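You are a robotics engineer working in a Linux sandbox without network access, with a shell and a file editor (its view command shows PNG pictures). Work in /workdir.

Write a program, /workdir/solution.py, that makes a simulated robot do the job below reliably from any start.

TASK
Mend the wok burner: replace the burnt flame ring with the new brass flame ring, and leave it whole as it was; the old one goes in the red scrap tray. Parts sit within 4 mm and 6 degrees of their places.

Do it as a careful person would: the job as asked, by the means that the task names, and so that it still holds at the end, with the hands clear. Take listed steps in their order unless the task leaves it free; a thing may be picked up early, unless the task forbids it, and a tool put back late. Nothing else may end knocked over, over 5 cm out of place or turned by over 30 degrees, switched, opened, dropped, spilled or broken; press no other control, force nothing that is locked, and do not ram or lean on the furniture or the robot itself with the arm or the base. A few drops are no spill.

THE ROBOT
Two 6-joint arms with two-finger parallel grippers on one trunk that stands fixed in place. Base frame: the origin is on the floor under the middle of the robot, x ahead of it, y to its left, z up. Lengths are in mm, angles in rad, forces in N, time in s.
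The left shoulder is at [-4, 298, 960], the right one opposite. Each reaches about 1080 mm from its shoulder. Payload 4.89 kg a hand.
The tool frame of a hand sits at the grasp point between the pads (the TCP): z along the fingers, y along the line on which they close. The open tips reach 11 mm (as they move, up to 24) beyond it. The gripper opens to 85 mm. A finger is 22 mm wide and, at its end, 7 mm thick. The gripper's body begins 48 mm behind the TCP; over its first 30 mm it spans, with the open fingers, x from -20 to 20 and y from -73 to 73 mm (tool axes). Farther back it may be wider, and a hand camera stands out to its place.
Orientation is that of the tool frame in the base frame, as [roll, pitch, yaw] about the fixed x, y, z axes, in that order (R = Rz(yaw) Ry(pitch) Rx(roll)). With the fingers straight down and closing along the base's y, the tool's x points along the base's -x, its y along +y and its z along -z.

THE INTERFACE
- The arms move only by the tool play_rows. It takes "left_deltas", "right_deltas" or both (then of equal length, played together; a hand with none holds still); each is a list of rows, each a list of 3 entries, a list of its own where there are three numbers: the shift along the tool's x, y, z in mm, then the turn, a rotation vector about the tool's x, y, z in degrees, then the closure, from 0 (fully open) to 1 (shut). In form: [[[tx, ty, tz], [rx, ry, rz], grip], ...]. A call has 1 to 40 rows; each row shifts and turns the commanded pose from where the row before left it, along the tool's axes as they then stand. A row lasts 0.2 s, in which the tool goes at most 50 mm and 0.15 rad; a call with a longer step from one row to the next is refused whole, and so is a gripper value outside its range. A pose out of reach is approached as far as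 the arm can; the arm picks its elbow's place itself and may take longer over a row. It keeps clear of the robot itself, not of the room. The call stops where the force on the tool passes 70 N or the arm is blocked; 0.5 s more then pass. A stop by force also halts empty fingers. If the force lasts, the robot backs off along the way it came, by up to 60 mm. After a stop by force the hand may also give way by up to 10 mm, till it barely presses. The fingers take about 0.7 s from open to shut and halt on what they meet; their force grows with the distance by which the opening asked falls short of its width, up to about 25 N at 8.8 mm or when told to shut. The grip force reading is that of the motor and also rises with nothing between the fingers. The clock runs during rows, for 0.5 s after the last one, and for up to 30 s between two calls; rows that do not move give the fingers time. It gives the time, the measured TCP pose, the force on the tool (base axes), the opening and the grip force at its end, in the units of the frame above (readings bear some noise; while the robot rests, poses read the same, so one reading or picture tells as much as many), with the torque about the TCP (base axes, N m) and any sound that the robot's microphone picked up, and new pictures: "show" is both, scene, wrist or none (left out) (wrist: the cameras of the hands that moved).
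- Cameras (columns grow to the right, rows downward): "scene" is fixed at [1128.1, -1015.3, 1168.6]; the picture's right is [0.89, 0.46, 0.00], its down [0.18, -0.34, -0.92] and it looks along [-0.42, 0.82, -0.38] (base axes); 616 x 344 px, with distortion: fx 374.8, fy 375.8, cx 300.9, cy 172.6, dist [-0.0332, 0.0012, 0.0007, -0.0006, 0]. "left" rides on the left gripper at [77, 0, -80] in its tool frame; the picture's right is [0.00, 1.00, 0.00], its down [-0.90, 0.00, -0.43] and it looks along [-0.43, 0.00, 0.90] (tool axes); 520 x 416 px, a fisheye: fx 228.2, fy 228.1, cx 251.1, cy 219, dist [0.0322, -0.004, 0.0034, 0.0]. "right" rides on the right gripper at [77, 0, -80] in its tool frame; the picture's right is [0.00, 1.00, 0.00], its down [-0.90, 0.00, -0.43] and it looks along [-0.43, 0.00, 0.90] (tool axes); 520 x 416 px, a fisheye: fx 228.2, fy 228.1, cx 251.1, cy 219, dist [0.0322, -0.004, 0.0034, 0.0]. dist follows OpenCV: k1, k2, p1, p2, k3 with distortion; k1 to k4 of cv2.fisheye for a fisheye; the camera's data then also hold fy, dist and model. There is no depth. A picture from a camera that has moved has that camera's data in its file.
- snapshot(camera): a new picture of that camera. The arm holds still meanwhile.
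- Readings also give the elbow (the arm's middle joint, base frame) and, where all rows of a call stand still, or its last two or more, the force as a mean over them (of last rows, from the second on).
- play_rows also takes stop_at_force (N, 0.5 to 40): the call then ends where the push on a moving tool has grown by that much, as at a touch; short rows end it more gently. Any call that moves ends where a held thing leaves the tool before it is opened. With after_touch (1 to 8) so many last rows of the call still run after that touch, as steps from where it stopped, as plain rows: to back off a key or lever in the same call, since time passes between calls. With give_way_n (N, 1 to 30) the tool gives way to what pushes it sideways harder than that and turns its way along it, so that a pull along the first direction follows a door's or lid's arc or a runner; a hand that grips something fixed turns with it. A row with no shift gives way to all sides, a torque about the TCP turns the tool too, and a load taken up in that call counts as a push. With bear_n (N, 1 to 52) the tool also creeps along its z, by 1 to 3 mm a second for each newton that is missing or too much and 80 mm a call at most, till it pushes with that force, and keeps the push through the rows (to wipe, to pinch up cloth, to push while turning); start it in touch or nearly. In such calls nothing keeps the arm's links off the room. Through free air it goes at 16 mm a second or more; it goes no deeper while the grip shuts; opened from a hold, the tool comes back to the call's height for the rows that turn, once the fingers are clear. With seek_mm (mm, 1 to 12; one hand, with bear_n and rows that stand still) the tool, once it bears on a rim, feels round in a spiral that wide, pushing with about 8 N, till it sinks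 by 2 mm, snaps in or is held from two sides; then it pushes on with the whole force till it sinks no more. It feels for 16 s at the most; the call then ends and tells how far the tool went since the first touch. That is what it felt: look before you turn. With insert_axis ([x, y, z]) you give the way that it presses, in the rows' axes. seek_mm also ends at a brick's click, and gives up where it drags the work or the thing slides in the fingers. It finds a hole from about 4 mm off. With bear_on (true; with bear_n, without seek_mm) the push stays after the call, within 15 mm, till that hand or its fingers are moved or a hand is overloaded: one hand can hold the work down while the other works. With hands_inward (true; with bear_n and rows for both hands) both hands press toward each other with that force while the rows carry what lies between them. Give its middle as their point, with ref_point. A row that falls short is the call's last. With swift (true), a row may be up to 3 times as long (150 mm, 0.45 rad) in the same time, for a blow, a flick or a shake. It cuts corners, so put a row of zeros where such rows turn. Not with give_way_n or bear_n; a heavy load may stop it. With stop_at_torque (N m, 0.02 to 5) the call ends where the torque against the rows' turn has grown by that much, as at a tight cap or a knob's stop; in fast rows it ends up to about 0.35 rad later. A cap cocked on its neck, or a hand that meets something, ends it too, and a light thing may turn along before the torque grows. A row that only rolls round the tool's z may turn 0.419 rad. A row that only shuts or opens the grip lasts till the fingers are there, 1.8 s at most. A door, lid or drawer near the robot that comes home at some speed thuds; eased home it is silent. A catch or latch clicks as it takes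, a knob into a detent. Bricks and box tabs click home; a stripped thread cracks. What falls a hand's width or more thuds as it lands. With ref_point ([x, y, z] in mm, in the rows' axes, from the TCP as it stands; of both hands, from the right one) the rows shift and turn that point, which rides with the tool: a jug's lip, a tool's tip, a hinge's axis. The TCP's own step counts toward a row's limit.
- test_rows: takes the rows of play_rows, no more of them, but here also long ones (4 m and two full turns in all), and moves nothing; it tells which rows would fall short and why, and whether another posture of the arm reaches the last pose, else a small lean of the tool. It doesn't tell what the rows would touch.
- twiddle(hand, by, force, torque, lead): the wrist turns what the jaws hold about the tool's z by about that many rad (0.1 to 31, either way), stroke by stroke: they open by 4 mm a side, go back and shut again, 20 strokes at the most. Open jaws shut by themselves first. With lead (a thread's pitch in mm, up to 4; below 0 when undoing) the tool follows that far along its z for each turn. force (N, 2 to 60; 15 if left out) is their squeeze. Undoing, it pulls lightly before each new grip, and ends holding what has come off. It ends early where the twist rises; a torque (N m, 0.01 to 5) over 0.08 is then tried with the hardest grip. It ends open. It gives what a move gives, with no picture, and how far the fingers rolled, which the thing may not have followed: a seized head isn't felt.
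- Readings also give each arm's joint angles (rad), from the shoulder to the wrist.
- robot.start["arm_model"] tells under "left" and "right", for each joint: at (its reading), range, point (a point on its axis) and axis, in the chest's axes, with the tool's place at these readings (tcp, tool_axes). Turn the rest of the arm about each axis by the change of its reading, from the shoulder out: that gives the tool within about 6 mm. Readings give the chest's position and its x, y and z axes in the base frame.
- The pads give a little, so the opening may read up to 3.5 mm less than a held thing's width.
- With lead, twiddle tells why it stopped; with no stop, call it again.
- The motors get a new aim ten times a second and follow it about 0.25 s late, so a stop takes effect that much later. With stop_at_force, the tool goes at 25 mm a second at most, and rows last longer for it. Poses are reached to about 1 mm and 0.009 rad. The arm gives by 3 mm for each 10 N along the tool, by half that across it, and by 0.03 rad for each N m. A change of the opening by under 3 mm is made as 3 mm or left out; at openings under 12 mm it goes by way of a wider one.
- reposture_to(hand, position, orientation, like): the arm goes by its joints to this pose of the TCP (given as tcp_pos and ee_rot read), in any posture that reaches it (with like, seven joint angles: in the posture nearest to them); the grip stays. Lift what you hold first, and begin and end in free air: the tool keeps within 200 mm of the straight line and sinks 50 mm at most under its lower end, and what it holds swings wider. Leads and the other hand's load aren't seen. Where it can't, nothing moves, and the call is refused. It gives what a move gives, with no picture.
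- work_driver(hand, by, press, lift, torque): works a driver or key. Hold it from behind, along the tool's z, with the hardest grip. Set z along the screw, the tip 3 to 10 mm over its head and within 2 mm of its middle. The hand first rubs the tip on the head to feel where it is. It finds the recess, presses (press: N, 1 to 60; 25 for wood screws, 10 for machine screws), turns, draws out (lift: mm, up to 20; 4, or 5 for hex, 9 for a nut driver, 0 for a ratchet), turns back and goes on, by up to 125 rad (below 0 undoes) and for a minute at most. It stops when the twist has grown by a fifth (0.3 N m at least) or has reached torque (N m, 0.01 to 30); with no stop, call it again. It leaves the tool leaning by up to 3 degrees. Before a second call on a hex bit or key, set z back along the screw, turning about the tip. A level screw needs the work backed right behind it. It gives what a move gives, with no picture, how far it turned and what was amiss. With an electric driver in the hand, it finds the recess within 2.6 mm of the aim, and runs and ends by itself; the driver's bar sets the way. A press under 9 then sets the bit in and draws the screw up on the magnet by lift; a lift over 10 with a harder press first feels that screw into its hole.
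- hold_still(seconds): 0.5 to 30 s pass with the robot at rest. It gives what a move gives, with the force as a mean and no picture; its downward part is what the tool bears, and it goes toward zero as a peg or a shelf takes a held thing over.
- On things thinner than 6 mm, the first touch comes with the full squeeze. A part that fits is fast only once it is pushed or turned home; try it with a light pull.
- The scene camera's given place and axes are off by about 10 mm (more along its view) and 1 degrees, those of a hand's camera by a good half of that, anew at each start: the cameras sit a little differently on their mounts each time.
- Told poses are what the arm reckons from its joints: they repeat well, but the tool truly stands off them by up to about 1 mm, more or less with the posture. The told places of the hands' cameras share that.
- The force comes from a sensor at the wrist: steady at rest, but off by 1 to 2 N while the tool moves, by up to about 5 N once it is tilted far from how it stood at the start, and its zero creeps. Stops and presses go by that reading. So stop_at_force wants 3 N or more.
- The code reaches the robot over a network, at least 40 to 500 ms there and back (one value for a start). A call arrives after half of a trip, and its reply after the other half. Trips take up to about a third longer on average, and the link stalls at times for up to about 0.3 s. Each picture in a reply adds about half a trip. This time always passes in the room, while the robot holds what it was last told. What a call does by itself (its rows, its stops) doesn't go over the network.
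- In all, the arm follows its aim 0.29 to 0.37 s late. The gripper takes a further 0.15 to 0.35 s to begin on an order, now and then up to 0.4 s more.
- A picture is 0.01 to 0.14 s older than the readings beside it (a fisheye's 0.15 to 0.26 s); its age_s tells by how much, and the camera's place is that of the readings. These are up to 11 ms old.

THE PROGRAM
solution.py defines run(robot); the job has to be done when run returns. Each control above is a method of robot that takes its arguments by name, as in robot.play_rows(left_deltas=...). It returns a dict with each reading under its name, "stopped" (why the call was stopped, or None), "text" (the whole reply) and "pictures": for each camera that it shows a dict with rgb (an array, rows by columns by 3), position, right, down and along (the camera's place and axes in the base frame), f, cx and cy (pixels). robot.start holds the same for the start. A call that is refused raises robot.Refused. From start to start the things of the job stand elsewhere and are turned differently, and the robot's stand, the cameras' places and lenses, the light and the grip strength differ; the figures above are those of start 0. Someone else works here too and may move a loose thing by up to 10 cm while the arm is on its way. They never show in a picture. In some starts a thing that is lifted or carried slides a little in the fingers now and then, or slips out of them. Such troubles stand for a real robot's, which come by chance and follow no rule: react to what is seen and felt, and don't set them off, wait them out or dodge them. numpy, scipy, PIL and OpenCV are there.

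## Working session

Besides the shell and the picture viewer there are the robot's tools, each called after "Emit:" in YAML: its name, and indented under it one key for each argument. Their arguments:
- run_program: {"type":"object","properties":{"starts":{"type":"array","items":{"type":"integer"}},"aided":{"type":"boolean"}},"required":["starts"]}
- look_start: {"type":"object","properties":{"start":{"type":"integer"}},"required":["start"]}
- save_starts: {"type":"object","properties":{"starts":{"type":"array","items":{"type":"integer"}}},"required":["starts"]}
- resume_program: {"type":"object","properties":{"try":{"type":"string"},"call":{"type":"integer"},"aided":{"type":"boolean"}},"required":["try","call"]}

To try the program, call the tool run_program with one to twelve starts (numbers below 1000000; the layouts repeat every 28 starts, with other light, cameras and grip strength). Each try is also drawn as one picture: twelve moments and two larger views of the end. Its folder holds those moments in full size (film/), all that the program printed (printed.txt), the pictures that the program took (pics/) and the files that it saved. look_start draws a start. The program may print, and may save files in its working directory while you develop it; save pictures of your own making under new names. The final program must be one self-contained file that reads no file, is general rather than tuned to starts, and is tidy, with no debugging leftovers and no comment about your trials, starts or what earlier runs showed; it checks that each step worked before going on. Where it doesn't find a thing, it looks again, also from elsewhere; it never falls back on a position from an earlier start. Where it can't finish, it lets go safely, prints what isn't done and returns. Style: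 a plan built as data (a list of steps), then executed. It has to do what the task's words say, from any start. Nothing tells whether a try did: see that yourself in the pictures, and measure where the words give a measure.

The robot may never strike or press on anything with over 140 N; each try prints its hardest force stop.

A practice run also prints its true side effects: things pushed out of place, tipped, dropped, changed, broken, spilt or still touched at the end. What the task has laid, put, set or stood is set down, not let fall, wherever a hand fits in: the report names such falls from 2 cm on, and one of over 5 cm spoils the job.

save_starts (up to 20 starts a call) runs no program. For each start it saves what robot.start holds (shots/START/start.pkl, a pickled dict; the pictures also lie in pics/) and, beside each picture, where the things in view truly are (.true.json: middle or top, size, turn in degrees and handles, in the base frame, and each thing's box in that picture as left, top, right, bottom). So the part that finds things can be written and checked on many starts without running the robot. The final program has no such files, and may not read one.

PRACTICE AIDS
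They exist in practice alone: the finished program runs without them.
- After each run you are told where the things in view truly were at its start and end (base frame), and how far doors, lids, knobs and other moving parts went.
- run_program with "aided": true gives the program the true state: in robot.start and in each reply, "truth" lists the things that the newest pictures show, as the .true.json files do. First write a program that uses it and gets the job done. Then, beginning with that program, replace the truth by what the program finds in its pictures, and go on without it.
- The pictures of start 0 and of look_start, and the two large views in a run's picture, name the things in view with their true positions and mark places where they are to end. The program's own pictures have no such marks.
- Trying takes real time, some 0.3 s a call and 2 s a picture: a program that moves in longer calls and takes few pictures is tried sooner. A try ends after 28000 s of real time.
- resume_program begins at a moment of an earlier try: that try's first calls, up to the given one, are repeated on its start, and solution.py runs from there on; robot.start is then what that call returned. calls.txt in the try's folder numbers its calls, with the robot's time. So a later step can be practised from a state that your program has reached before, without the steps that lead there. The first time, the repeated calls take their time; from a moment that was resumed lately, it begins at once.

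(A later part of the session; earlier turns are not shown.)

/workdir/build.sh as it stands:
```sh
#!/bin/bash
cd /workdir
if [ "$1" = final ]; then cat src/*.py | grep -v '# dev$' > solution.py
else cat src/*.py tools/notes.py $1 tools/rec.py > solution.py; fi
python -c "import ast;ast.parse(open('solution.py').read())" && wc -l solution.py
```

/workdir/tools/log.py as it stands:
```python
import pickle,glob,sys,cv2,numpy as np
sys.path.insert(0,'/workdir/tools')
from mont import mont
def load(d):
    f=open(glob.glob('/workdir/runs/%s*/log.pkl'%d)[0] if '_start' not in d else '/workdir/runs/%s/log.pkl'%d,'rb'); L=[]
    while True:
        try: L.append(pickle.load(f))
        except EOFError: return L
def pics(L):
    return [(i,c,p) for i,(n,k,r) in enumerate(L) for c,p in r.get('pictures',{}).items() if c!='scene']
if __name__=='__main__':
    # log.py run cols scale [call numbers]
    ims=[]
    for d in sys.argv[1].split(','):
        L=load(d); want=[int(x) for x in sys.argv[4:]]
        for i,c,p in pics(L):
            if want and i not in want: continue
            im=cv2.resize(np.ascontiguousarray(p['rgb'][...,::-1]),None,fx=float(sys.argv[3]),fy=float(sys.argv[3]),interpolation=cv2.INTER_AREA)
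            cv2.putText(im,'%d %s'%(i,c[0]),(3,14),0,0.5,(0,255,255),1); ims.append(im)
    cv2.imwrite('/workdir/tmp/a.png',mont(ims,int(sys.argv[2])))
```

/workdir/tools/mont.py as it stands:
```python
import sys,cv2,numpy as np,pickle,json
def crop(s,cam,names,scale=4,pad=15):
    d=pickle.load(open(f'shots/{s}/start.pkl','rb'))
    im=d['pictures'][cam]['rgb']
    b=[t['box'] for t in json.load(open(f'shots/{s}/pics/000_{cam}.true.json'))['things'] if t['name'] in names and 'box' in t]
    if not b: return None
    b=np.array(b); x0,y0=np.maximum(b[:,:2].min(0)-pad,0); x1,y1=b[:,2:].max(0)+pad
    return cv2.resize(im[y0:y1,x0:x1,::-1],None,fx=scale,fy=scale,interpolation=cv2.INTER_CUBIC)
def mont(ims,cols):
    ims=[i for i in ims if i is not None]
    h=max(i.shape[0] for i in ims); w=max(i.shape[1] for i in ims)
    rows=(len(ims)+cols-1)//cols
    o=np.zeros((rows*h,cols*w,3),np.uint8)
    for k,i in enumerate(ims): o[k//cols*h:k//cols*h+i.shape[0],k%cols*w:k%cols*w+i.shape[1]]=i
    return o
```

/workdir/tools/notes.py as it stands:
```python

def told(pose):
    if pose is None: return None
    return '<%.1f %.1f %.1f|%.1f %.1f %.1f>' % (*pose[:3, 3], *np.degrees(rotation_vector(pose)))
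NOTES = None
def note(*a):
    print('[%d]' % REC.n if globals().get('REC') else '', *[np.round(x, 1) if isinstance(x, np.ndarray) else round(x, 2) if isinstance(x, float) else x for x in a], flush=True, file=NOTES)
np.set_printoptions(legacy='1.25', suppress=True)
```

```bash
cd /workdir && grep -v "try " runs/021_start52/notes.txt | sed -n '/put the burner cap back/,/support 3 back/p' | cut -c1-200; grep -v "try " runs/021_start49/notes.txt | grep -B4 -A8 "tray has been" | cut -c1-200; grep "tray" runs/021_start49/notes.txt | cut -c1-200; cat runs/021_start52/printed.txt | tail -5; python tools/log.py 021_start49 3 1.0 $(grep -B3 "tray has been" runs/021_start49/notes.txt | grep -o '^\[[0-9]*' | tr -d '[' | sort -u | tr '\n' ' ') 292 290
```

```text
[193] == put the burner cap back on the burner
[193] route back on the burner [0] <0.0 0.0 82.0|0.0 0.0 0.0>
[197] confirm burner cap 0.76 <0.1 -0.2 -0.0|0.0 -0.0 -0.0>
[197] take burner cap [0] 52 -2.36
[201] grip 52.1 [ 0.3 -0.6  0.3] <0.5 -0.9 0.2|0.1 0.0 0.2> [ 0.  0. 30.]
[203] 471.7 STOP ['stopped in row 4 (right hand): the held thing left the tool; the commanded pose is now the measured one']
[204] LOST burner cap 0.0 [ 779.4 -198.6  870.1]
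[204] MISHAP the burner cap slipped from the fingers
[213] track burner frame 0.8 <0.2 0.3 -0.3|0.0 -0.1 0.0>
[213] track slotted block 0.82 <0.2 0.1 -0.1|0.0 -0.0 -0.2>
[213] track scrap tray 0.7 <-0.6 -0.1 -0.2|0.1 0.0 0.0>
[213] track leaflet 0.61 <-0.6 -0.6 -0.4|0.1 0.2 0.1>
[213] seek burner cap 133 0.79 None <765.7 -186.3 748.6|-0.0 0.0 0.0>
[221] seek burner cap 150 0.76 None <765.8 -186.4 748.9|0.0 0.0 0.0>
[221] route back on the burner [0] <0.0 0.0 82.0|0.0 0.0 0.0>
[223] confirm burner cap 0.78 <-0.1 -0.0 0.5|-0.0 -0.0 -0.0>
[223] take burner cap [0] 52 -1.05
[227] grip 52.1 [0.3 0.  0. ] <0.5 -0.3 0.0|0.2 0.2 0.1> [ 0.  0. 30.]
[230] held burner cap 1 38.2 0.68 <-0.2 0.3 0.3|0.3 -0.4 -0.0>
[234] held burner cap 2 24.3 0.55 <-0.1 0.2 -0.3|-0.5 0.8 -0.0>
[234] track burner frame 0.77 <0.2 -0.2 0.5|-0.0 0.1 -0.1>
[237]    steer [ 0.1  0.1 -0. ]
[238] lower (0, 0) 5.2 F [-0.2  1.2  0.1] at [-0.2  0.5  5.5]
[239] lower (0, 0) -5.0 F [-1.8  0.5 11.1] at [-0.4 -0.2  0.8]
[242] held burner cap 1 36.4 0.68 <-0.8 0.2 1.0|-0.6 0.8 -0.0>
[246] held burner cap 2 24.7 0.57 <-1.0 0.3 1.0|-0.9 1.6 -0.1>
[246] track burner frame 0.79 <-0.0 -0.1 -0.1|0.0 0.0 0.0>
[249]    steer [ 0.1  0.1 -0. ]
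[250] lower (0, 0.9) -0.1 F [0.7 0.4 1.8] at [-0.1  0.6  0.2]
[253] track burner frame 0.82 <0.1 0.0 -0.2|0.0 -0.0 0.0>
[253] confirm burner cap 0.85 <-0.1 0.5 0.2|-0.3 0.2 0.0>
[253] == put the pan support 3 back in its socket
[290] track burner frame 0.86 <-0.1 -0.1 -0.5|-0.1 0.0 0.0>
[290] confirm pan support 1 0.68 <-0.2 -1.1 0.4|-0.8 0.4 -0.2>
[290] == see the burnt flame ring in the scrap tray
[294] track scrap tray 0.58 <3.6 3.6 -0.9|-0.1 0.0 0.3>
[294] MISHAP the scrap tray has been moved
[297] track scrap tray 0.67 <-0.6 0.1 -0.2|0.0 -0.0 0.2>
[297] track leaflet 0.48 <0.6 -0.4 0.2|0.3 -0.2 0.1>
[301] track scrap tray 0.6 <0.4 -0.0 0.3|-0.0 0.0 -0.1>
[301] confirm burnt flame ring 0.77 <1.7 -4.2 -0.2|0.2 -0.7 -0.0>
[301] == see the burner cap back on the burner
[305] track burner frame 0.71 <-0.2 -0.1 0.1|-0.1 -0.0 0.0>
[305] confirm burner cap 0.9 <-0.1 -0.1 0.8|0.4 -0.3 0.0>
[305] == see the pan support 3 back in its socket
[9] search scrap tray [0.65, 0.54, 0.21, 0.21] <968.8 -524.9 740.1|-0.1 -0.1 118.5>
[128] == put the burnt flame ring in the scrap tray
[128] route in the scrap tray [1 0] <-0.1 0.0 4.0|0.0 0.0 0.0>
[143] track scrap tray 0.54 <-0.9 -1.4 -1.2|0.0 -0.0 0.0>
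[149] track scrap tray 0.57 <-1.0 0.1 2.6|-0.0 0.0 -0.1>
[290] == see the burnt flame ring in the scrap tray
[294] track scrap tray 0.58 <3.6 3.6 -0.9|-0.1 0.0 0.3>
[294] MISHAP the scrap tray has been moved
[297] track scrap tray 0.67 <-0.6 0.1 -0.2|0.0 -0.0 0.2>
[301] track scrap tray 0.6 <0.4 -0.0 0.3|-0.0 0.0 -0.1>
real 1091 cpu 43 calls 344
```

View /workdir/tmp/a.png

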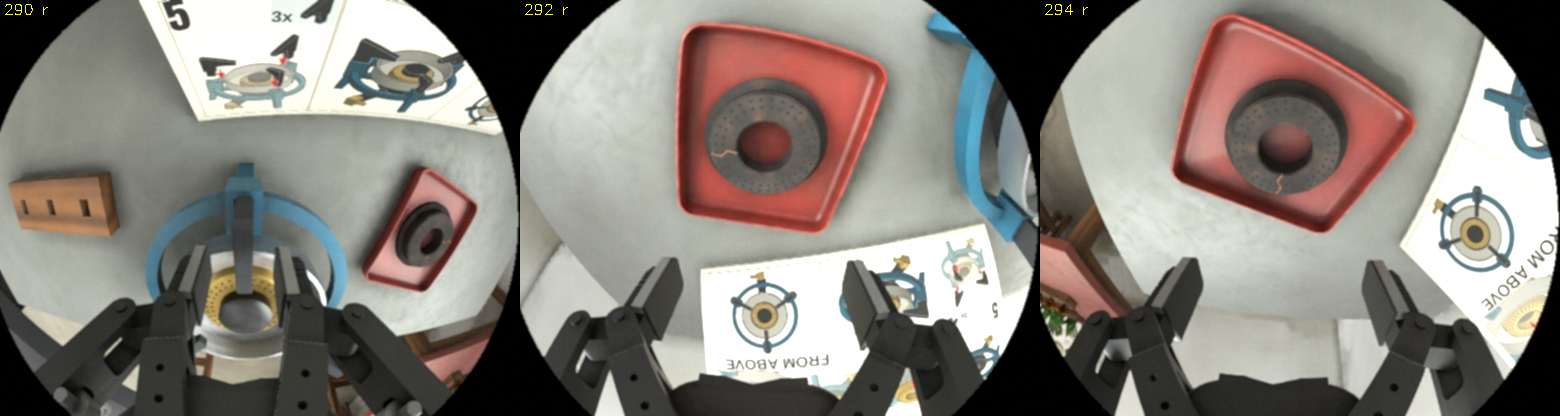

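```bash
cd /workdir && ./build.sh tmp/moved.py
```

```text
1766 solution.py
```

Emit:
run_program:
  starts: [25,26,27,5,7,12,1]
  aided: true

```text
start 25: the program ran to its end; ended at 749 s after 387 calls; force stops 0; side effects: none; picture: runs/022_start25/film.png
truly, at the start (base frame, mm): wok burner frame middle [767.0, -359.0, 782.0], turned -54.0 degrees; wind shield middle [774.0, -353.0, 821.0], turned -54.0 degrees; brass flame ring middle [502.0, -261.0, 751.0], turned 70.0 degrees; burner cap middle [774.0, -353.0, 826.0], turned -54.0 degrees; pan support middle [842.0, -303.0, 840.0], turned 36.0 degrees; pan support middle [697.0, -319.0, 840.0], turned 156.0 degrees; pan support middle [783.0, -437.0, 840.0], turned -84.0 degrees; burnt flame ring middle [774.0, -353.0, 811.0], turned -54.0 degrees; red scrap tray top [937.0, -584.0, 744.0], turned -69.0 degrees; slotted block middle [629.0, -134.0, 753.0], turned -45.0 degrees
truly, at the end (base frame, mm): wok burner frame middle [767.0, -359.0, 782.0], turned -54.0 degrees; wind shield middle [774.0, -353.0, 821.0], turned -54.0 degrees; brass flame ring middle [774.0, -353.0, 811.0], turned 76.0 degrees; burner cap middle [774.0, -353.0, 826.0], turned -24.0 degrees; pan support middle [842.0, -303.0, 840.0], turned 36.0 degrees; pan support middle [697.0, -319.0, 840.0], turned 156.0 degrees; pan support middle [783.0, -438.0, 840.0], turned -84.0 degrees; burnt flame ring middle [935.0, -584.0, 755.0], turned -70.0 degrees; red scrap tray top [937.0, -584.0, 744.0], turned -69.0 degrees; leaflet middle [974.0, -154.0, 873.0], turned -43.0 degrees; red scrap tray middle [937.0, -584.0, 751.0], turned -69.0 degrees; slotted block middle [629.0, -134.0, 753.0],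 turned -45.0 degrees
real 1008 cpu 50 calls 387

start 26: the program ran to its end; ended at 990 s after 458 calls; force stops 0; side effects: none; picture: runs/022_start26/film.png
truly, at the start (base frame, mm): wok burner frame middle [829.0, -245.0, 782.0], turned -34.0 degrees; wind shield middle [834.0, -238.0, 821.0], turned -34.0 degrees; brass flame ring middle [575.0, -117.0, 751.0], turned 44.0 degrees; burner cap middle [834.0, -238.0, 826.0], turned -34.0 degrees; pan support middle [882.0, -168.0, 840.0], turned 56.0 degrees; pan support middle [750.0, -231.0, 840.0], turned 176.0 degrees; pan support middle [871.0, -314.0, 840.0], turned -64.0 degrees; burnt flame ring middle [834.0, -238.0, 811.0], turned -34.0 degrees; red scrap tray top [1035.0, -456.0, 744.0], turned -29.0 degrees; slotted block middle [700.0, 7.0, 753.0], turned -45.0 degrees
truly, at the end (base frame, mm): wok burner frame middle [829.0, -245.0, 782.0], turned -34.0 degrees; wind shield middle [834.0, -237.0, 821.0], turned 29.0 degrees; brass flame ring middle [834.0, -237.0, 811.0], turned 40.0 degrees; burner cap middle [834.0, -238.0, 826.0], turned -72.0 degrees; pan support middle [881.0, -167.0, 840.0], turned 55.0 degrees; pan support middle [750.0, -232.0, 840.0], turned 176.0 degrees; pan support middle [871.0, -314.0, 840.0], turned -64.0 degrees; burnt flame ring middle [1033.0, -454.0, 755.0], turned -29.0 degrees; red scrap tray top [1035.0, -456.0, 744.0], turned -29.0 degrees; leaflet middle [1004.0, 70.0, 873.0], turned -54.0 degrees; slotted block middle [700.0, 7.0, 753.0], turned -45.0 degrees; red scrap tray middle [1035.0, -456.0, 751.0], turned -29.0 degrees
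real 1285 cpu 72 calls 458

start 27: the program ran to its end; ended at 777 s after 385 calls; force stops 0; side effects: none; picture: runs/022_start27/film.png
truly, at the start (base frame, mm): wok burner frame middle [796.0, -362.0, 782.0], turned -44.0 degrees; wind shield middle [802.0, -356.0, 821.0], turned -44.0 degrees; brass flame ring middle [488.0, -193.0, 751.0], turned -91.0 degrees; burner cap middle [802.0, -356.0, 826.0], turned -44.0 degrees; pan support middle [861.0, -295.0, 840.0], turned 46.0 degrees; pan support middle [720.0, -335.0, 840.0], turned 166.0 degrees; pan support middle [825.0, -437.0, 840.0], turned -74.0 degrees; burnt flame ring middle [802.0, -356.0, 811.0], turned -44.0 degrees; red scrap tray top [993.0, -566.0, 744.0], turned -62.0 degrees; slotted block middle [629.0, -134.0, 753.0], turned -45.0 degrees
truly, at the end (base frame, mm): wok burner frame middle [796.0, -362.0, 782.0], turned -44.0 degrees; wind shield middle [803.0, -355.0, 821.0], turned 3.0 degrees; brass flame ring middle [802.0, -356.0, 811.0], turned -89.0 degrees; burner cap middle [802.0, -356.0, 826.0], turned 1.0 degrees; pan support middle [861.0, -295.0, 840.0], turned 46.0 degrees; pan support middle [719.0, -335.0, 840.0], turned 166.0 degrees; pan support middle [825.0, -437.0, 840.0], turned -74.0 degrees; burnt flame ring middle [991.0, -560.0, 755.0], turned -27.0 degrees; red scrap tray top [993.0, -566.0, 744.0], turned -62.0 degrees; leaflet middle [1069.0, -198.0, 873.0], turned -37.0 degrees; red scrap tray middle [993.0, -566.0, 751.0], turned -62.0 degrees; slotted block middle [629.0, -135.0, 753.0], turned -45.0 degrees
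real 992 cpu 57 calls 385

start 5: the program ran to its end; ended at 1195 s after 506 calls; force stops 0; side effects: none; picture: runs/022_start5/film.png
truly, at the start (base frame, mm): wok burner frame middle [759.0, -361.0, 782.0], turned -35.0 degrees; wind shield middle [764.0, -354.0, 821.0], turned -35.0 degrees; brass flame ring middle [490.0, -271.0, 751.0], turned 133.0 degrees; burner cap middle [764.0, -354.0, 826.0], turned -35.0 degrees; pan support middle [812.0, -285.0, 840.0], turned 55.0 degrees; pan support middle [680.0, -347.0, 840.0], turned 175.0 degrees; pan support middle [801.0, -430.0, 840.0], turned -65.0 degrees; burnt flame ring middle [764.0, -354.0, 811.0], turned -35.0 degrees; red scrap tray top [963.0, -601.0, 744.0], turned -42.0 degrees; slotted block middle [629.0, -134.0, 753.0], turned -45.0 degrees
truly, at the end (base frame, mm): wok burner frame middle [759.0, -361.0, 782.0], turned -35.0 degrees; wind shield middle [763.0, -355.0, 821.0], turned -37.0 degrees; brass flame ring middle [765.0, -354.0, 811.0], turned 128.0 degrees; burner cap middle [765.0, -354.0, 826.0], turned -35.0 degrees; pan support middle [813.0, -285.0, 840.0], turned 56.0 degrees; pan support middle [680.0, -348.0, 840.0], turned 176.0 degrees; pan support middle [800.0, -431.0, 840.0], turned -64.0 degrees; burnt flame ring middle [961.0, -602.0, 755.0], turned -30.0 degrees; red scrap tray top [963.0, -601.0, 744.0], turned -42.0 degrees; leaflet middle [1056.0, -215.0, 873.0], turned -57.0 degrees; slotted block middle [629.0, -135.0, 753.0], turned -45.0 degrees; red scrap tray middle [963.0, -601.0, 751.0], turned -42.0 degrees
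real 1479 cpu 92 calls 506

start 7: the program ran to its end; ended at 752 s after 403 calls; force stops 0; side effects: none; picture: runs/022_start7/film.png
truly, at the start (base frame, mm): wok burner frame middle [767.0, -361.0, 782.0], turned -54.0 degrees; wind shield middle [774.0, -356.0, 821.0], turned -54.0 degrees; brass flame ring middle [498.0, -254.0, 751.0], turned 85.0 degrees; burner cap middle [774.0, -356.0, 826.0], turned -54.0 degrees; pan support middle [842.0, -306.0, 840.0], turned 36.0 degrees; pan support middle [696.0, -322.0, 840.0], turned 156.0 degrees; pan support middle [783.0, -440.0, 840.0], turned -84.0 degrees; burnt flame ring middle [774.0, -356.0, 811.0], turned -54.0 degrees; red scrap tray top [904.0, -607.0, 744.0], turned -29.0 degrees; slotted block middle [629.0, -134.0, 753.0], turned -45.0 degrees
truly, at the end (base frame, mm): wok burner frame middle [767.0, -361.0, 782.0], turned -54.0 degrees; wind shield middle [774.0, -357.0, 821.0], turned -54.0 degrees; brass flame ring middle [774.0, -356.0, 811.0], turned 89.0 degrees; burner cap middle [773.0, -356.0, 826.0], turned -53.0 degrees; pan support middle [843.0, -306.0, 840.0], turned 37.0 degrees; pan support middle [696.0, -322.0, 840.0], turned 157.0 degrees; pan support middle [783.0, -441.0, 840.0], turned -83.0 degrees; burnt flame ring middle [904.0, -605.0, 755.0], turned 91.0 degrees; red scrap tray top [904.0, -607.0, 744.0], turned -29.0 degrees; leaflet middle [979.0, -152.0, 873.0], turned -45.0 degrees; red scrap tray middle [904.0, -607.0, 751.0], turned -29.0 degrees; slotted block middle [630.0, -134.0, 753.0], turned -45.0 degrees
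real 1026 cpu 50 calls 403

start 12: the program ran to its end; ended at 817 s after 427 calls; force stops 0; side effects: none; picture: runs/022_start12/film.png
truly, at the start (base frame, mm): wok burner frame middle [768.0, -362.0, 782.0], turned -57.0 degrees; wind shield middle [775.0, -357.0, 821.0], turned -57.0 degrees; brass flame ring middle [518.0, -199.0, 751.0], turned 61.0 degrees; burner cap middle [775.0, -357.0, 826.0], turned -57.0 degrees; pan support middle [846.0, -311.0, 840.0], turned 33.0 degrees; pan support middle [700.0, -320.0, 840.0], turned 153.0 degrees; pan support middle [781.0, -442.0, 840.0], turned -87.0 degrees; burnt flame ring middle [775.0, -357.0, 811.0], turned -57.0 degrees; red scrap tray top [1009.0, -562.0, 744.0], turned -57.0 degrees; slotted block middle [629.0, -134.0, 753.0], turned -45.0 degrees
truly, at the end (base frame, mm): wok burner frame middle [768.0, -362.0, 782.0], turned -57.0 degrees; wind shield middle [776.0, -358.0, 821.0], turned -56.0 degrees; brass flame ring middle [775.0, -358.0, 811.0], turned 66.0 degrees; burner cap middle [775.0, -357.0, 826.0], turned -26.0 degrees; pan support middle [846.0, -311.0, 840.0], turned 33.0 degrees; pan support middle [700.0, -320.0, 840.0], turned 154.0 degrees; pan support middle [781.0, -442.0, 840.0], turned -86.0 degrees; burnt flame ring middle [1003.0, -561.0, 755.0], turned -54.0 degrees; red scrap tray top [1009.0, -562.0, 744.0], turned -57.0 degrees; leaflet middle [976.0, -174.0, 873.0], turned -44.0 degrees; red scrap tray middle [1009.0, -562.0, 751.0], turned -57.0 degrees; slotted block middle [629.0, -134.0, 753.0], turned -45.0 degrees
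real 1061 cpu 74 calls 427

start 1: the program ran to its end; ended at 898 s after 423 calls; force stops 0; side effects: none; picture: runs/022_start1/film.png
truly, at the start (base frame, mm): wok burner frame middle [801.0, 315.0, 782.0], turned 13.0 degrees; wind shield middle [799.0, 324.0, 821.0], turned 13.0 degrees; brass flame ring middle [530.0, 220.0, 751.0], turned 142.0 degrees; burner cap middle [799.0, 324.0, 826.0], turned 13.0 degrees; pan support middle [780.0, 406.0, 840.0], turned 103.0 degrees; pan support middle [737.0, 266.0, 840.0], turned -137.0 degrees; pan support middle [880.0, 299.0, 840.0], turned -17.0 degrees; burnt flame ring middle [799.0, 324.0, 811.0], turned 13.0 degrees; red scrap tray top [1102.0, 272.0, 744.0], turned -38.0 degrees; slotted block middle [540.0, 400.0, 753.0], turned 0.0 degrees; leaflet middle [793.0, 655.0, 873.0], turned -14.0 degrees
truly, at the end (base frame, mm): wok burner frame middle [801.0, 315.0, 782.0], turned 13.0 degrees; wind shield middle [799.0, 324.0, 821.0], turned 118.0 degrees; brass flame ring middle [799.0, 325.0, 811.0], turned 141.0 degrees; burner cap middle [800.0, 324.0, 826.0], turned 13.0 degrees; pan support middle [780.0, 407.0, 840.0], turned 103.0 degrees; pan support middle [737.0, 267.0, 840.0], turned -137.0 degrees; pan support middle [880.0, 299.0, 840.0], turned -17.0 degrees; burnt flame ring middle [1096.0, 275.0, 755.0], turned 7.0 degrees; red scrap tray top [1102.0, 272.0, 744.0], turned -38.0 degrees; leaflet middle [793.0, 655.0, 873.0], turned -14.0 degrees; slotted block middle [549.0, 399.0, 753.0], turned -1.0 degrees; red scrap tray middle [1102.0, 272.0, 751.0], turned -38.0 degrees
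real 1068 cpu 68 calls 423
```

```bash
cd /workdir; for d in runs/022*; do echo "## $d"; grep -E "INJECT|LOST|MISHAP|STOP|FAIL|seek" $d/notes.txt | sed -e 's/|[^>]*>/>/g' | cut -c1-130;  awk '/search/ && n {print} /==/{n=1}' $d/notes.txt | cut -c1-110; done
```

```text
## runs/022_start1
[22] INJECT moved slotted block <539.0 399.1 740.2> -> <487.1 371.8 740.2>
[34] MISHAP the slotted block has been moved
[59] INJECT moved slotted block <539.0 399.5 739.9> -> <485.2 361.8 739.9>
[59] MISHAP the pan support 2 cannot get to its place as it is held
[74] MISHAP the slotted block has been moved
[99] INJECT moved slotted block <538.9 400.0 739.6> -> <460.7 437.9 739.6>
[111] MISHAP the slotted block has been moved
[190] INJECT moved brass flame ring <530.4 218.7 739.9> -> <438.7 205.3 739.9>
[194] MISHAP the brass flame ring is not where it should be
[201] seek brass flame ring 312 0.79 None <529.7 219.7 739.7>
[211] seek brass flame ring 484 0.78 None <529.5 219.8 739.7>
[233] INJECT moved wind shield <459.4 568.7 740.6> -> <402.2 592.2 740.6>
[238] MISHAP the wind shield is not where it should be
[246] seek wind shield 495 0.9 None <460.5 569.0 740.2>
[254] seek wind shield 779 0.89 None <460.3 569.2 740.4>
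[347] INJECT moved slotted block <548.0 398.4 739.7> -> <546.3 423.1 739.7>
[355] MISHAP the slotted block has been moved
[362] MISHAP the pan support 1 is not where it should be
[371] seek pan support 1 134 0.7 table <548.0 397.6 766.4>
[379] seek pan support 1 160 0.67 table <548.3 397.6 766.6>
[34] search slotted block [0.91, 0.48, 0.46, 0.22] <538.9 399.4 739.6|-0.0 -0.0 -90.0>
[74] search slotted block [0.16, 0.92, 0.16, 0.33] <538.7 399.2 739.6|-0.0 -0.0 -89.9>
[111] search slotted block [0.83, 0.29, 0.19, 0.14] <547.9 398.0 739.8|-0.0 0.0 -91.5>
[355] search slotted block [0.87, 0.11, 0.15, 0.33] <547.8 397.9 740.0|0.0 0.0 88.7>
## runs/022_start12
[22] INJECT moved slotted block <629.0 -133.7 739.9> -> <636.2 -151.8 739.9>
[34] MISHAP the slotted block has been moved
[52] INJECT moved burner frame <775.4 -356.6 740.3> -> <737.7 -345.1 740.3>
[60] MISHAP the burner frame has been moved
[85] INJECT moved burner frame <775.8 -356.3 740.2> -> <754.3 -391.8 740.2>
[93] MISHAP the burner frame has been moved
[158] INJECT moved burner frame <775.9 -356.7 740.2> -> <757.1 -419.1 740.2>
[164] MISHAP the burner frame has been moved
[188] INJECT moved brass flame ring <517.5 -198.9 740.0> -> <448.1 -132.7 740.0>
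[192] MISHAP the brass flame ring is not where it should be
[201] seek brass flame ring 376 0.76 None <518.0 -198.7 740.2>
[211] seek brass flame ring 472 0.77 None <517.8 -198.7 740.3>
[259] INJECT moved burner cap <601.1 -331.1 748.9> -> <569.0 -362.9 748.9>
[263] MISHAP the burner cap is not where it should be
[272] seek burner cap 138 0.78 None <600.8 -331.1 748.8>
[280] seek burner cap 146 0.74 None <600.8 -331.3 749.1>
[300] INJECT moved slotted block <629.1 -133.9 740.0> -> <612.1 -111.5 740.0>
[308] MISHAP the slotted block has been moved
[369] INJECT moved slotted block <629.1 -133.8 740.3> -> <554.8 -82.4 740.3>
[377] MISHAP the slotted block has been moved
[34] search slotted block [0.93, 0.49, 0.49, 0.16] <629.3 -134.0 739.8|0.0 -0.0 -134.9>
[60] search burner frame [0.63, 0.62, 0.71, 0.37] <775.6 -356.8 739.7|0.0 -0.0 33.6>
[93] search burner frame [0.72, 0.63, 0.63, 0.38] <775.7 -356.7 739.9|-0.0 -0.0 33.6>
[164] search burner frame [0.74, 0.72, 0.74, 0.41] <775.7 -356.8 740.0|0.0 0.0 33.7>
[308] search slotted block [0.17, 0.87, 0.16, 0.12] <629.2 -133.9 739.6|0.0 -0.0 -134.9>
[377] search slotted block [0.89, 0.13, 0.09, 0.22] <629.0 -133.8 740.0|0.0 -0.0 -134.9>
## runs/022_start25
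[22] INJECT moved slotted block <629.2 -134.0 740.1> -> <538.9 -99.7 740.1>
[34] MISHAP the slotted block has been moved
[122] INJECT moved burner frame <774.0 -353.3 740.1> -> <763.6 -404.5 740.1>
[128] MISHAP the burner frame has been moved
[157] INJECT moved scrap tray <937.1 -584.6 739.9> -> <912.9 -579.1 739.9>
[177] MISHAP the scrap tray has been moved
[242] INJECT moved burner cap <595.4 -325.3 749.1> -> <550.5 -362.3 749.1>
[246] MISHAP the burner cap is not where it should be
[255] seek burner cap 136 0.76 None <594.7 -325.3 748.7>
[263] seek burner cap 166 0.8 None <594.8 -325.5 749.4>
[309] INJECT moved slotted block <629.4 -134.3 740.2> -> <591.5 -161.3 740.2>
[317] MISHAP the slotted block has been moved
[34] search slotted block [0.92, 0.51, 0.46, 0.25] <629.5 -134.2 739.4|0.0 -0.0 44.9>
[128] search burner frame [0.74, 0.73, 0.71, 0.4] <773.6 -353.2 740.3|0.0 0.0 36.1>
[169] search scrap tray [0.42, 0.37, 0.21, 0.15] <928.8 -585.5 739.9|0.0 0.0 110.9>
[173] search scrap tray [0.39, 0.31, 0.19, 0.2] <936.6 -582.9 740.0|-0.0 -0.0 111.2>
[177] search scrap tray [0.53, 0.37, 0.22, 0.19] <937.9 -584.3 740.0|0.1 0.0 110.5>
[317] search slotted block [0.87, 0.16, 0.3, 0.16] <629.5 -133.9 739.7|0.0 -0.0 44.9>
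## runs/022_start26
[36] INJECT moved slotted block <700.2 7.2 740.7> -> <613.0 2.1 740.7>
[46] MISHAP the slotted block has been moved
[71] INJECT moved slotted block <700.4 7.4 740.6> -> <678.4 -67.6 740.6>
[83] MISHAP the slotted block has been moved
[146] 323.5 STOP ['stopped in row 7 (right hand): the held thing left the tool; the commanded pose is now the measured one']
[146] LOST burner cap 41.3 [ 833.6 -237.7  851.7]
[146] MISHAP the burner cap slipped from the fingers
[155] seek burner cap 32 0.46 table <834.4 -237.5 821.2>
[163] seek burner cap 46 0.48 table <835.3 -237.6 822.0>
[222] INJECT moved brass flame ring <575.1 -116.6 739.9> -> <565.3 -158.3 739.9>
[226] MISHAP the brass flame ring is not where it should be
[235] seek brass flame ring 393 0.77 None <575.1 -117.2 739.9>
[243] seek brass flame ring 489 0.78 None <575.2 -116.8 740.1>
[265] INJECT moved wind shield <490.8 34.6 740.2> -> <488.4 -24.9 740.2>
[269] MISHAP the wind shield is not where it should be
[283] seek wind shield 601 0.84 None <490.8 34.5 740.5>
[291] seek wind shield 741 0.85 None <490.7 34.6 740.8>
[361] INJECT moved slotted block <700.2 7.3 740.5> -> <645.8 -10.1 740.5>
[377] MISHAP the slotted block has been moved
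[388] MISHAP the slotted block has been moved
[46] search slotted block [0.92, 0.51, 0.46, 0.22] <700.4 6.8 739.8|0.0 0.0 45.1>
[83] search slotted block [0.17, 0.87, 0.33, 0.19] <700.5 6.8 739.8|0.0 0.0 45.0>
[282] search scrap tray [0.65, 0.41, 0.19, 0.28] <1035.1 -457.5 740.7|0.1 -0.0 -28.4>
[369] search slotted block [0.12, 0.29, 0.15, 0.17] <674.7 16.6 740.1|-0.0 0.0 -135.3>
[373] search slotted block [0.13, 0.28, 0.1, 0.2] <671.6 13.4 739.9|-0.0 -0.0 -134.0>
[377] search slotted block [0.12, 0.54, 0.39, 0.45] <691.2 15.8 740.3|0.0 -0.0 -135.1>
[388] search slotted block [0.89, 0.31, 0.13, 0.08] <700.4 7.1 739.8|-0.0 -0.0 45.0>
## runs/022_start27
[72] INJECT moved slotted block <629.2 -134.8 740.2> -> <604.5 -117.9 740.2>
[84] MISHAP the slotted block has been moved
[145] INJECT moved scrap tray <992.0 -566.1 739.9> -> <964.8 -577.8 739.9>
[157] MISHAP the scrap tray has been moved
[203] INJECT moved wind shield <758.6 -52.0 740.6> -> <736.7 -60.4 740.6>
[207] MISHAP the wind shield is not where it should be
[221] seek wind shield 626 0.88 None <757.9 -52.6 740.5>
[229] seek wind shield 783 0.89 None <758.1 -52.5 740.6>
[251] INJECT moved burner cap <805.6 -540.7 749.1> -> <794.3 -552.9 749.1>
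[255] MISHAP the burner cap is not where it should be
[264] seek burner cap 141 0.82 None <805.8 -540.4 749.2>
[272] seek burner cap 151 0.77 None <805.8 -540.4 749.6>
[84] search slotted block [0.93, 0.34, 0.14, 0.06] <628.6 -135.8 739.9|-0.0 -0.0 44.9>
[157] search scrap tray [0.48, 0.38, 0.21, 0.17] <992.0 -566.8 740.5|-0.0 -0.1 117.9>
[164] search scrap tray [0.46, 0.43, 0.2, 0.19] <992.0 -564.6 740.7|-0.1 -0.0 117.1>
[220] search burner cap [0.68, 0.33, 0.19, 0.24] <805.6 -540.7 749.1|0.0 0.0 45.0>
## runs/022_start5
[22] INJECT moved slotted block <629.9 -134.4 739.9> -> <611.6 -121.4 739.9>
[34] MISHAP the slotted block has been moved
[59] INJECT moved slotted block <629.6 -135.1 740.6> -> <584.8 -166.8 740.6>
[71] MISHAP the slotted block has been moved
[87] INJECT moved burner frame <765.4 -355.0 739.8> -> <748.7 -333.1 739.8>
[96] MISHAP the burner frame has been moved
[159] INJECT moved burner frame <764.8 -354.8 740.8> -> <728.4 -333.9 740.8>
[165] MISHAP the burner frame has been moved
[189] INJECT moved brass flame ring <489.6 -271.2 740.0> -> <483.7 -256.2 740.0>
[193] MISHAP the brass flame ring is not where it should be
[202] seek brass flame ring 397 0.78 None <489.9 -271.9 740.2>
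[210] seek brass flame ring 429 0.72 None <490.3 -271.4 740.3>
[287] INJECT moved burner frame <765.2 -354.7 740.6> -> <767.1 -312.2 740.6>
[300] MISHAP the burner frame has been moved
[468] MISHAP the pan support 1 is not where it should be
[477] seek pan support 1 58 0.48 table <823.9 -270.0 825.9>
[485] seek pan support 1 107 0.54 table <823.8 -270.0 826.2>
[34] search slotted block [0.95, 0.51, 0.5, 0.21] <629.9 -135.0 740.2|0.0 0.0 -135.0>
[71] search slotted block [0.86, 0.13, 0.13, 0.1] <629.4 -135.3 739.9|0.0 0.0 45.0>
[96] search burner frame [0.78, 0.68, 0.7, 0.41] <765.0 -354.4 740.0|0.1 -0.1 55.5>
[165] search burner frame [0.79, 0.77, 0.76, 0.4] <765.0 -354.7 739.9|0.0 -0.0 55.4>
[300] search burner frame [0.77, 0.76, 0.8, 0.41] <765.1 -354.5 740.2|0.0 0.0 55.4>
## runs/022_start7
[22] INJECT moved slotted block <628.0 -134.3 739.9> -> <611.7 -87.0 739.9>
[34] MISHAP the slotted block has been moved
[61] INJECT moved slotted block <628.8 -134.2 740.6> -> <591.2 -132.5 740.6>
[73] MISHAP the slotted block has been moved
[98] INJECT moved slotted block <628.3 -134.3 740.0> -> <655.1 -169.7 740.0>
[110] MISHAP the slotted block has been moved
[183] INJECT moved scrap tray <902.5 -604.7 739.9> -> <878.1 -521.7 739.9>
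[195] MISHAP the scrap tray has been moved
[294] INJECT moved slotted block <629.0 -133.8 740.1> -> <610.3 -191.1 740.1>
[302] MISHAP the slotted block has been moved
[349] INJECT moved slotted block <629.1 -134.1 740.0> -> <622.5 -114.1 740.0>
[357] MISHAP the slotted block has been moved
[34] search slotted block [0.92, 0.5, 0.48, 0.15] <627.7 -135.1 739.4|0.0 0.0 45.0>
[73] search slotted block [0.13, 0.15, 0.91, 0.15] <628.3 -134.5 739.5|0.0 0.0 -135.1>
[110] search slotted block [0.17, 0.87, 0.19, 0.2] <628.4 -134.7 739.9|-0.0 0.0 -135.0>
[195] search scrap tray [0.5, 0.39, 0.22, 0.2] <902.4 -608.3 740.1|0.0 -0.0 -28.9>
[210] search scrap tray [0.43, 0.37, 0.25, 0.23] <904.2 -605.1 739.8|-0.0 -0.0 -29.0>
[214] search scrap tray [0.48, 0.4, 0.21, 0.25] <904.5 -604.7 739.8|-0.0 0.0 151.0>
[302] search slotted block [0.14, 0.8, 0.15, 0.18] <628.7 -134.2 739.9|-0.0 0.0 -134.6>
[357] search slotted block [0.93, 0.15, 0.14, 0.29] <628.4 -134.2 739.9|-0.0 -0.0 45.3>
```

```bash
cd /workdir && grep -v "try " runs/022_start5/notes.txt | sed -n '/support 1 back/,$p' | cut -c1-170 | head -70; cat runs/02[12]*/notes.txt runs/019*/notes.txt | grep "track scrap" | awk '{print $5}' | sort -n | tr '\n' ' '
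```

```text
[338] == put the pan support 1 back in its socket
[338] route back in its socket [3.1 0. ] <104.0 0.0 85.0|0.0 0.0 0.0>
[342] track slotted block 0.82 <0.2 0.8 0.6|-0.0 -0.0 -0.1>
[342] confirm pan support 1 0.46 <0.2 -1.6 0.1|-1.3 -0.3 -0.9>
[342] take pan support 1 [3.1 0. ] 12 -2.36
[346] grip 12.0 [-0.7  1.   0.5] <-0.2 -0.3 0.4|0.3 0.4 -0.2> [ 0.  0. 30.]
[349] held pan support 1 1 13.2 0.43 <-0.3 0.0 19.9|0.0 -0.4 0.0>
[353] held pan support 1 2 15.7 0.43 <-0.1 0.7 19.4|-0.1 -0.4 -0.1>
[353] track burner frame 0.7 <-0.3 0.5 0.0|0.0 -0.1 -0.3>
[356]    steer [-0.6 -0.4 -0. ]
[357]    steer [-0.6 -0.4 -0. ]
[359] lower (0, 0) -5.0 F [ 2.7 -2.   2. ] at [ 0.5  0.1 -3.9]
[362] held pan support 1 1 18.7 0.54 <-0.5 0.0 -1.9|-0.0 19.9 0.0>
[366] held pan support 1 2 18.4 0.54 <-0.5 -0.1 -2.0|0.1 20.1 0.0>
[366] track burner frame 0.72 <0.0 -0.2 0.4|0.0 0.0 0.1>
[369] lower (0, 0.9) 35.6 F [-0.  -0.6 -0.2] at [ 1.8  0.4 35.8]
[372] held pan support 1 1 20.4 0.56 <-0.3 -0.1 -2.1|0.2 20.0 0.0>
[376] held pan support 1 2 21.3 0.57 <-0.1 -0.1 -2.2|0.2 20.1 0.0>
[376] track burner frame 0.75 <0.0 0.1 -0.1|-0.1 0.0 0.1>
[379] lower (0, -0.9) 36.5 F [-0.2 -0.5 -2.4] at [ 1.4 -0.8 36.7]
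[382] held pan support 1 1 13.5 0.44 <5.0 -0.3 13.4|0.2 1.6 -0.0>
[386] held pan support 1 2 8.9 0.39 <0.4 0.5 19.0|-0.2 -0.1 0.0>
[386] track burner frame 0.73 <0.1 -0.0 0.0|-0.0 -0.0 -0.1>
[389]    steer [ 0.8  0.1 -0. ]
[390]    steer [-0.4 -0.2 -0. ]
[391] lower (2.5, 0) -5.0 F [-0.3  0.1  0.5] at [ 2.6 -0.8 -3.8]
[394] held pan support 1 1 14.8 0.42 <0.2 0.4 -0.4|-0.2 0.9 0.0>
[398] held pan support 1 2 21.9 0.57 <-1.3 0.3 -1.3|-0.3 20.1 0.0>
[398] track burner frame 0.72 <-0.2 0.0 -0.2|0.0 0.0 -0.1>
[401] lower (-2.5, 0) 36.8 F [-0.2  0.2  0.1] at [-1.3 -0.  37. ]
[404] held pan support 1 1 15.9 0.49 <0.5 -0.1 -0.6|0.1 -10.9 0.1>
[408] held pan support 1 2 2.8 0.36 <-2.8 -0.3 21.4|0.3 0.2 0.0>
[408] track burner frame 0.73 <0.1 0.1 -0.0|-0.0 0.0 0.1>
[411]    steer [-0.1  0.1 -0. ]
[412] lower (0, 1.8) -5.0 F [ 0.2  0.2 -0.3] at [-0.1  1.  -4.6]
[415] held pan support 1 1 21.4 0.56 <-0.6 -0.0 -1.8|0.0 20.0 0.0>
[419] held pan support 1 2 20.8 0.56 <-0.3 -0.1 -2.0|0.1 20.1 0.0>
[419] track burner frame 0.73 <-0.1 -0.3 0.2|-0.0 -0.0 0.1>
[422] lower (0, -1.8) 36.8 F [ 1.  -0.5 -0.4] at [ 0.6 -2.1 37. ]
[425] held pan support 1 1 12.9 0.47 <-0.0 0.1 0.1|0.2 -13.8 -0.1>
[429] held pan support 1 2 4.6 0.4 <0.2 -0.0 -0.1|0.4 -13.9 -0.0>
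[429] track burner frame 0.73 <-0.1 0.0 -0.1|-0.0 0.0 -0.1>
[432]    steer [-0.4 -0.4 -0. ]
[433]    steer [ 0.2 -0.  -0. ]
[434] lower (2.5, 1) 26.6 F [-0.2 -0.1 -1.3] at [ 2.1  1.2 26.8]
[437] held pan support 1 1 20.5 0.53 <0.5 0.1 -0.4|0.1 -10.8 0.1>
[441] held pan support 1 2 16.5 0.45 <-2.3 0.6 10.1|-0.3 -0.8 -0.0>
[441] track burner frame 0.65 <0.2 0.0 -0.4|0.0 -0.0 -0.2>
[444]    steer [ 0.3  0.3 -0. ]
[445] lower (-2.5, -1) -1.3 F [ 1.2 -0.8  0.5] at [-1.9 -0.5 -1.1]
[448] track burner frame 0.73 <-0.0 0.1 0.2|0.0 -0.0 0.3>
[448] confirm pan support 1 0.42 <1.0 -2.0 0.1|-2.4 -1.7 0.3>
[448] == see the burnt flame ring in the scrap tray
[452] track scrap tray 0.56 <1.0 0.2 1.0|-0.0 -0.1 0.2>
[452] confirm burnt flame ring 0.74 <-0.4 -2.8 0.4|-0.2 0.6 -0.0>
[452] == see the burner cap back on the burner
[456] track burner frame 0.73 <0.3 -0.2 -0.2|-0.1 -0.0 -0.1>
[456] confirm burner cap 0.85 <-0.1 -0.3 -0.1|0.3 -0.9 0.0>
[456] == see the pan support 3 back in its socket
[460] track burner frame 0.73 <-0.0 -0.2 -0.0|0.1 -0.1 0.0>
[460] confirm pan support 3 0.7 <-0.2 -0.4 0.3|-0.4 0.2 0.2>
[460] == see the pan support 2 back in its socket
[464] track burner frame 0.73 <0.0 -0.0 0.0|0.0 0.1 0.1>
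[464] confirm pan support 2 0.73 <-0.1 -0.8 -0.0|-0.9 0.3 0.1>
[464] == see the pan support 1 back in its socket
[468] track burner frame 0.77 <-0.1 0.2 -0.2|-0.1 0.1 -0.1>
[468] confirm pan support 1 0.3 <-2.4 -2.9 -0.8|-2.5 -0.7 -0.7>
[468] MISHAP the pan support 1 is not where it should be
[477] track burner frame 0.65 <-0.2 -0.0 0.2|-0.0 0.0 0.0>
[477] track slotted block 0.9 <-0.6 -1.3 -0.4|0.0 0.0 -0.1>
0.04 0.15 0.34 0.36 0.39 0.44 0.45 0.45 0.47 0.47 0.47 0.48 0.48 0.49 0.49 0.49 0.5 0.5 0.51 0.51 0.52 0.52 0.52 0.53 0.53 0.53 0.54 0.54 0.54 0.54 0.54 0.54 0.54 0.54 0.55 0.55 0.56 0.56 0.56 0.56 0.56 0.56 0.56 0.57 0.57 0.57 0.57 0.57 0.57 0.57 0.57 0.57 0.57 0.58 0.58 0.58 0.58 0.59 0.6 0.6 0.6 0.6 0.6 0.6 0.61 0.61 0.61 0.62 0.62 0.62 0.62 0.63 0.63 0.63 0.64 0.64 0.64 0.65 0.65 0.65 0.66 0.66 0.67 0.67 0.67 0.67 0.67 0.68 0.68 0.68 0.69 0.7 0.7 0.7 0.7 0.7 0.7 0.75 0.75 0.8 
```

```bash
cd /workdir && grep -E "support 1|support 3" runs/022_start5/notes.txt | grep -v "try " | head -24 | cut -c1-150; python tools/log.py 022_start5 3 1.0 342 349 353 362 448 468
```

```text
[15] == put the pan support 1 in the slotted block
[17] confirm pan support 1 0.67 <-0.2 -0.2 0.5|-0.3 0.1 0.2>
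[17] take pan support 1 [3.1 0. ] 12 -2.17
[26] held pan support 1 1 50.0 0.73 <0.0 -0.3 0.5|-0.1 -0.4 0.1>
[30] held pan support 1 2 49.2 0.72 <0.1 -0.3 0.4|-0.1 -0.5 0.1>
[39] held pan support 1 1 52.1 0.78 <0.2 -0.0 3.8|-0.3 -0.2 0.1>
[43] held pan support 1 2 51.6 0.77 <0.2 -0.1 3.8|-0.4 -0.2 0.1>
[50] confirm pan support 1 0.8 <0.2 0.1 -0.3|-0.3 -0.1 -0.1>
[87] == put the pan support 3 in the slotted block
[101] confirm pan support 3 0.72 <-0.2 -0.0 -0.2|-0.1 0.3 0.3>
[101] take pan support 3 [3.1 0. ] 12 2.01
[110] held pan support 3 1 50.9 0.74 <-0.6 -0.3 -0.5|-0.0 0.0 0.1>
[114] held pan support 3 2 51.7 0.74 <-0.5 -0.3 -0.7|-0.1 0.1 0.2>
[121] confirm pan support 3 0.81 <0.2 -0.7 -0.2|-0.3 -0.0 -0.2>
[278] == put the pan support 3 back in its socket
[282] confirm pan support 3 0.81 <0.2 -0.2 -0.3|-0.4 -0.1 -0.1>
[282] take pan support 3 [3.1 0. ] 12 -2.36
[292] held pan support 3 1 45.5 0.69 <-0.1 -0.1 0.0|0.3 -0.4 0.0>
[296] held pan support 3 2 46.6 0.7 <0.1 -0.1 -0.3|0.4 -0.6 0.1>
[305] held pan support 3 1 41.4 0.68 <-0.3 -0.1 5.2|0.2 0.3 0.0>
[309] held pan support 3 2 33.2 0.61 <-0.1 -0.1 5.0|0.1 0.3 0.1>
[316] confirm pan support 3 0.77 <0.2 -0.2 -0.2|-0.1 0.2 0.2>
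[338] == put the pan support 1 back in its socket
[342] confirm pan support 1 0.46 <0.2 -1.6 0.1|-1.3 -0.3 -0.9>
```

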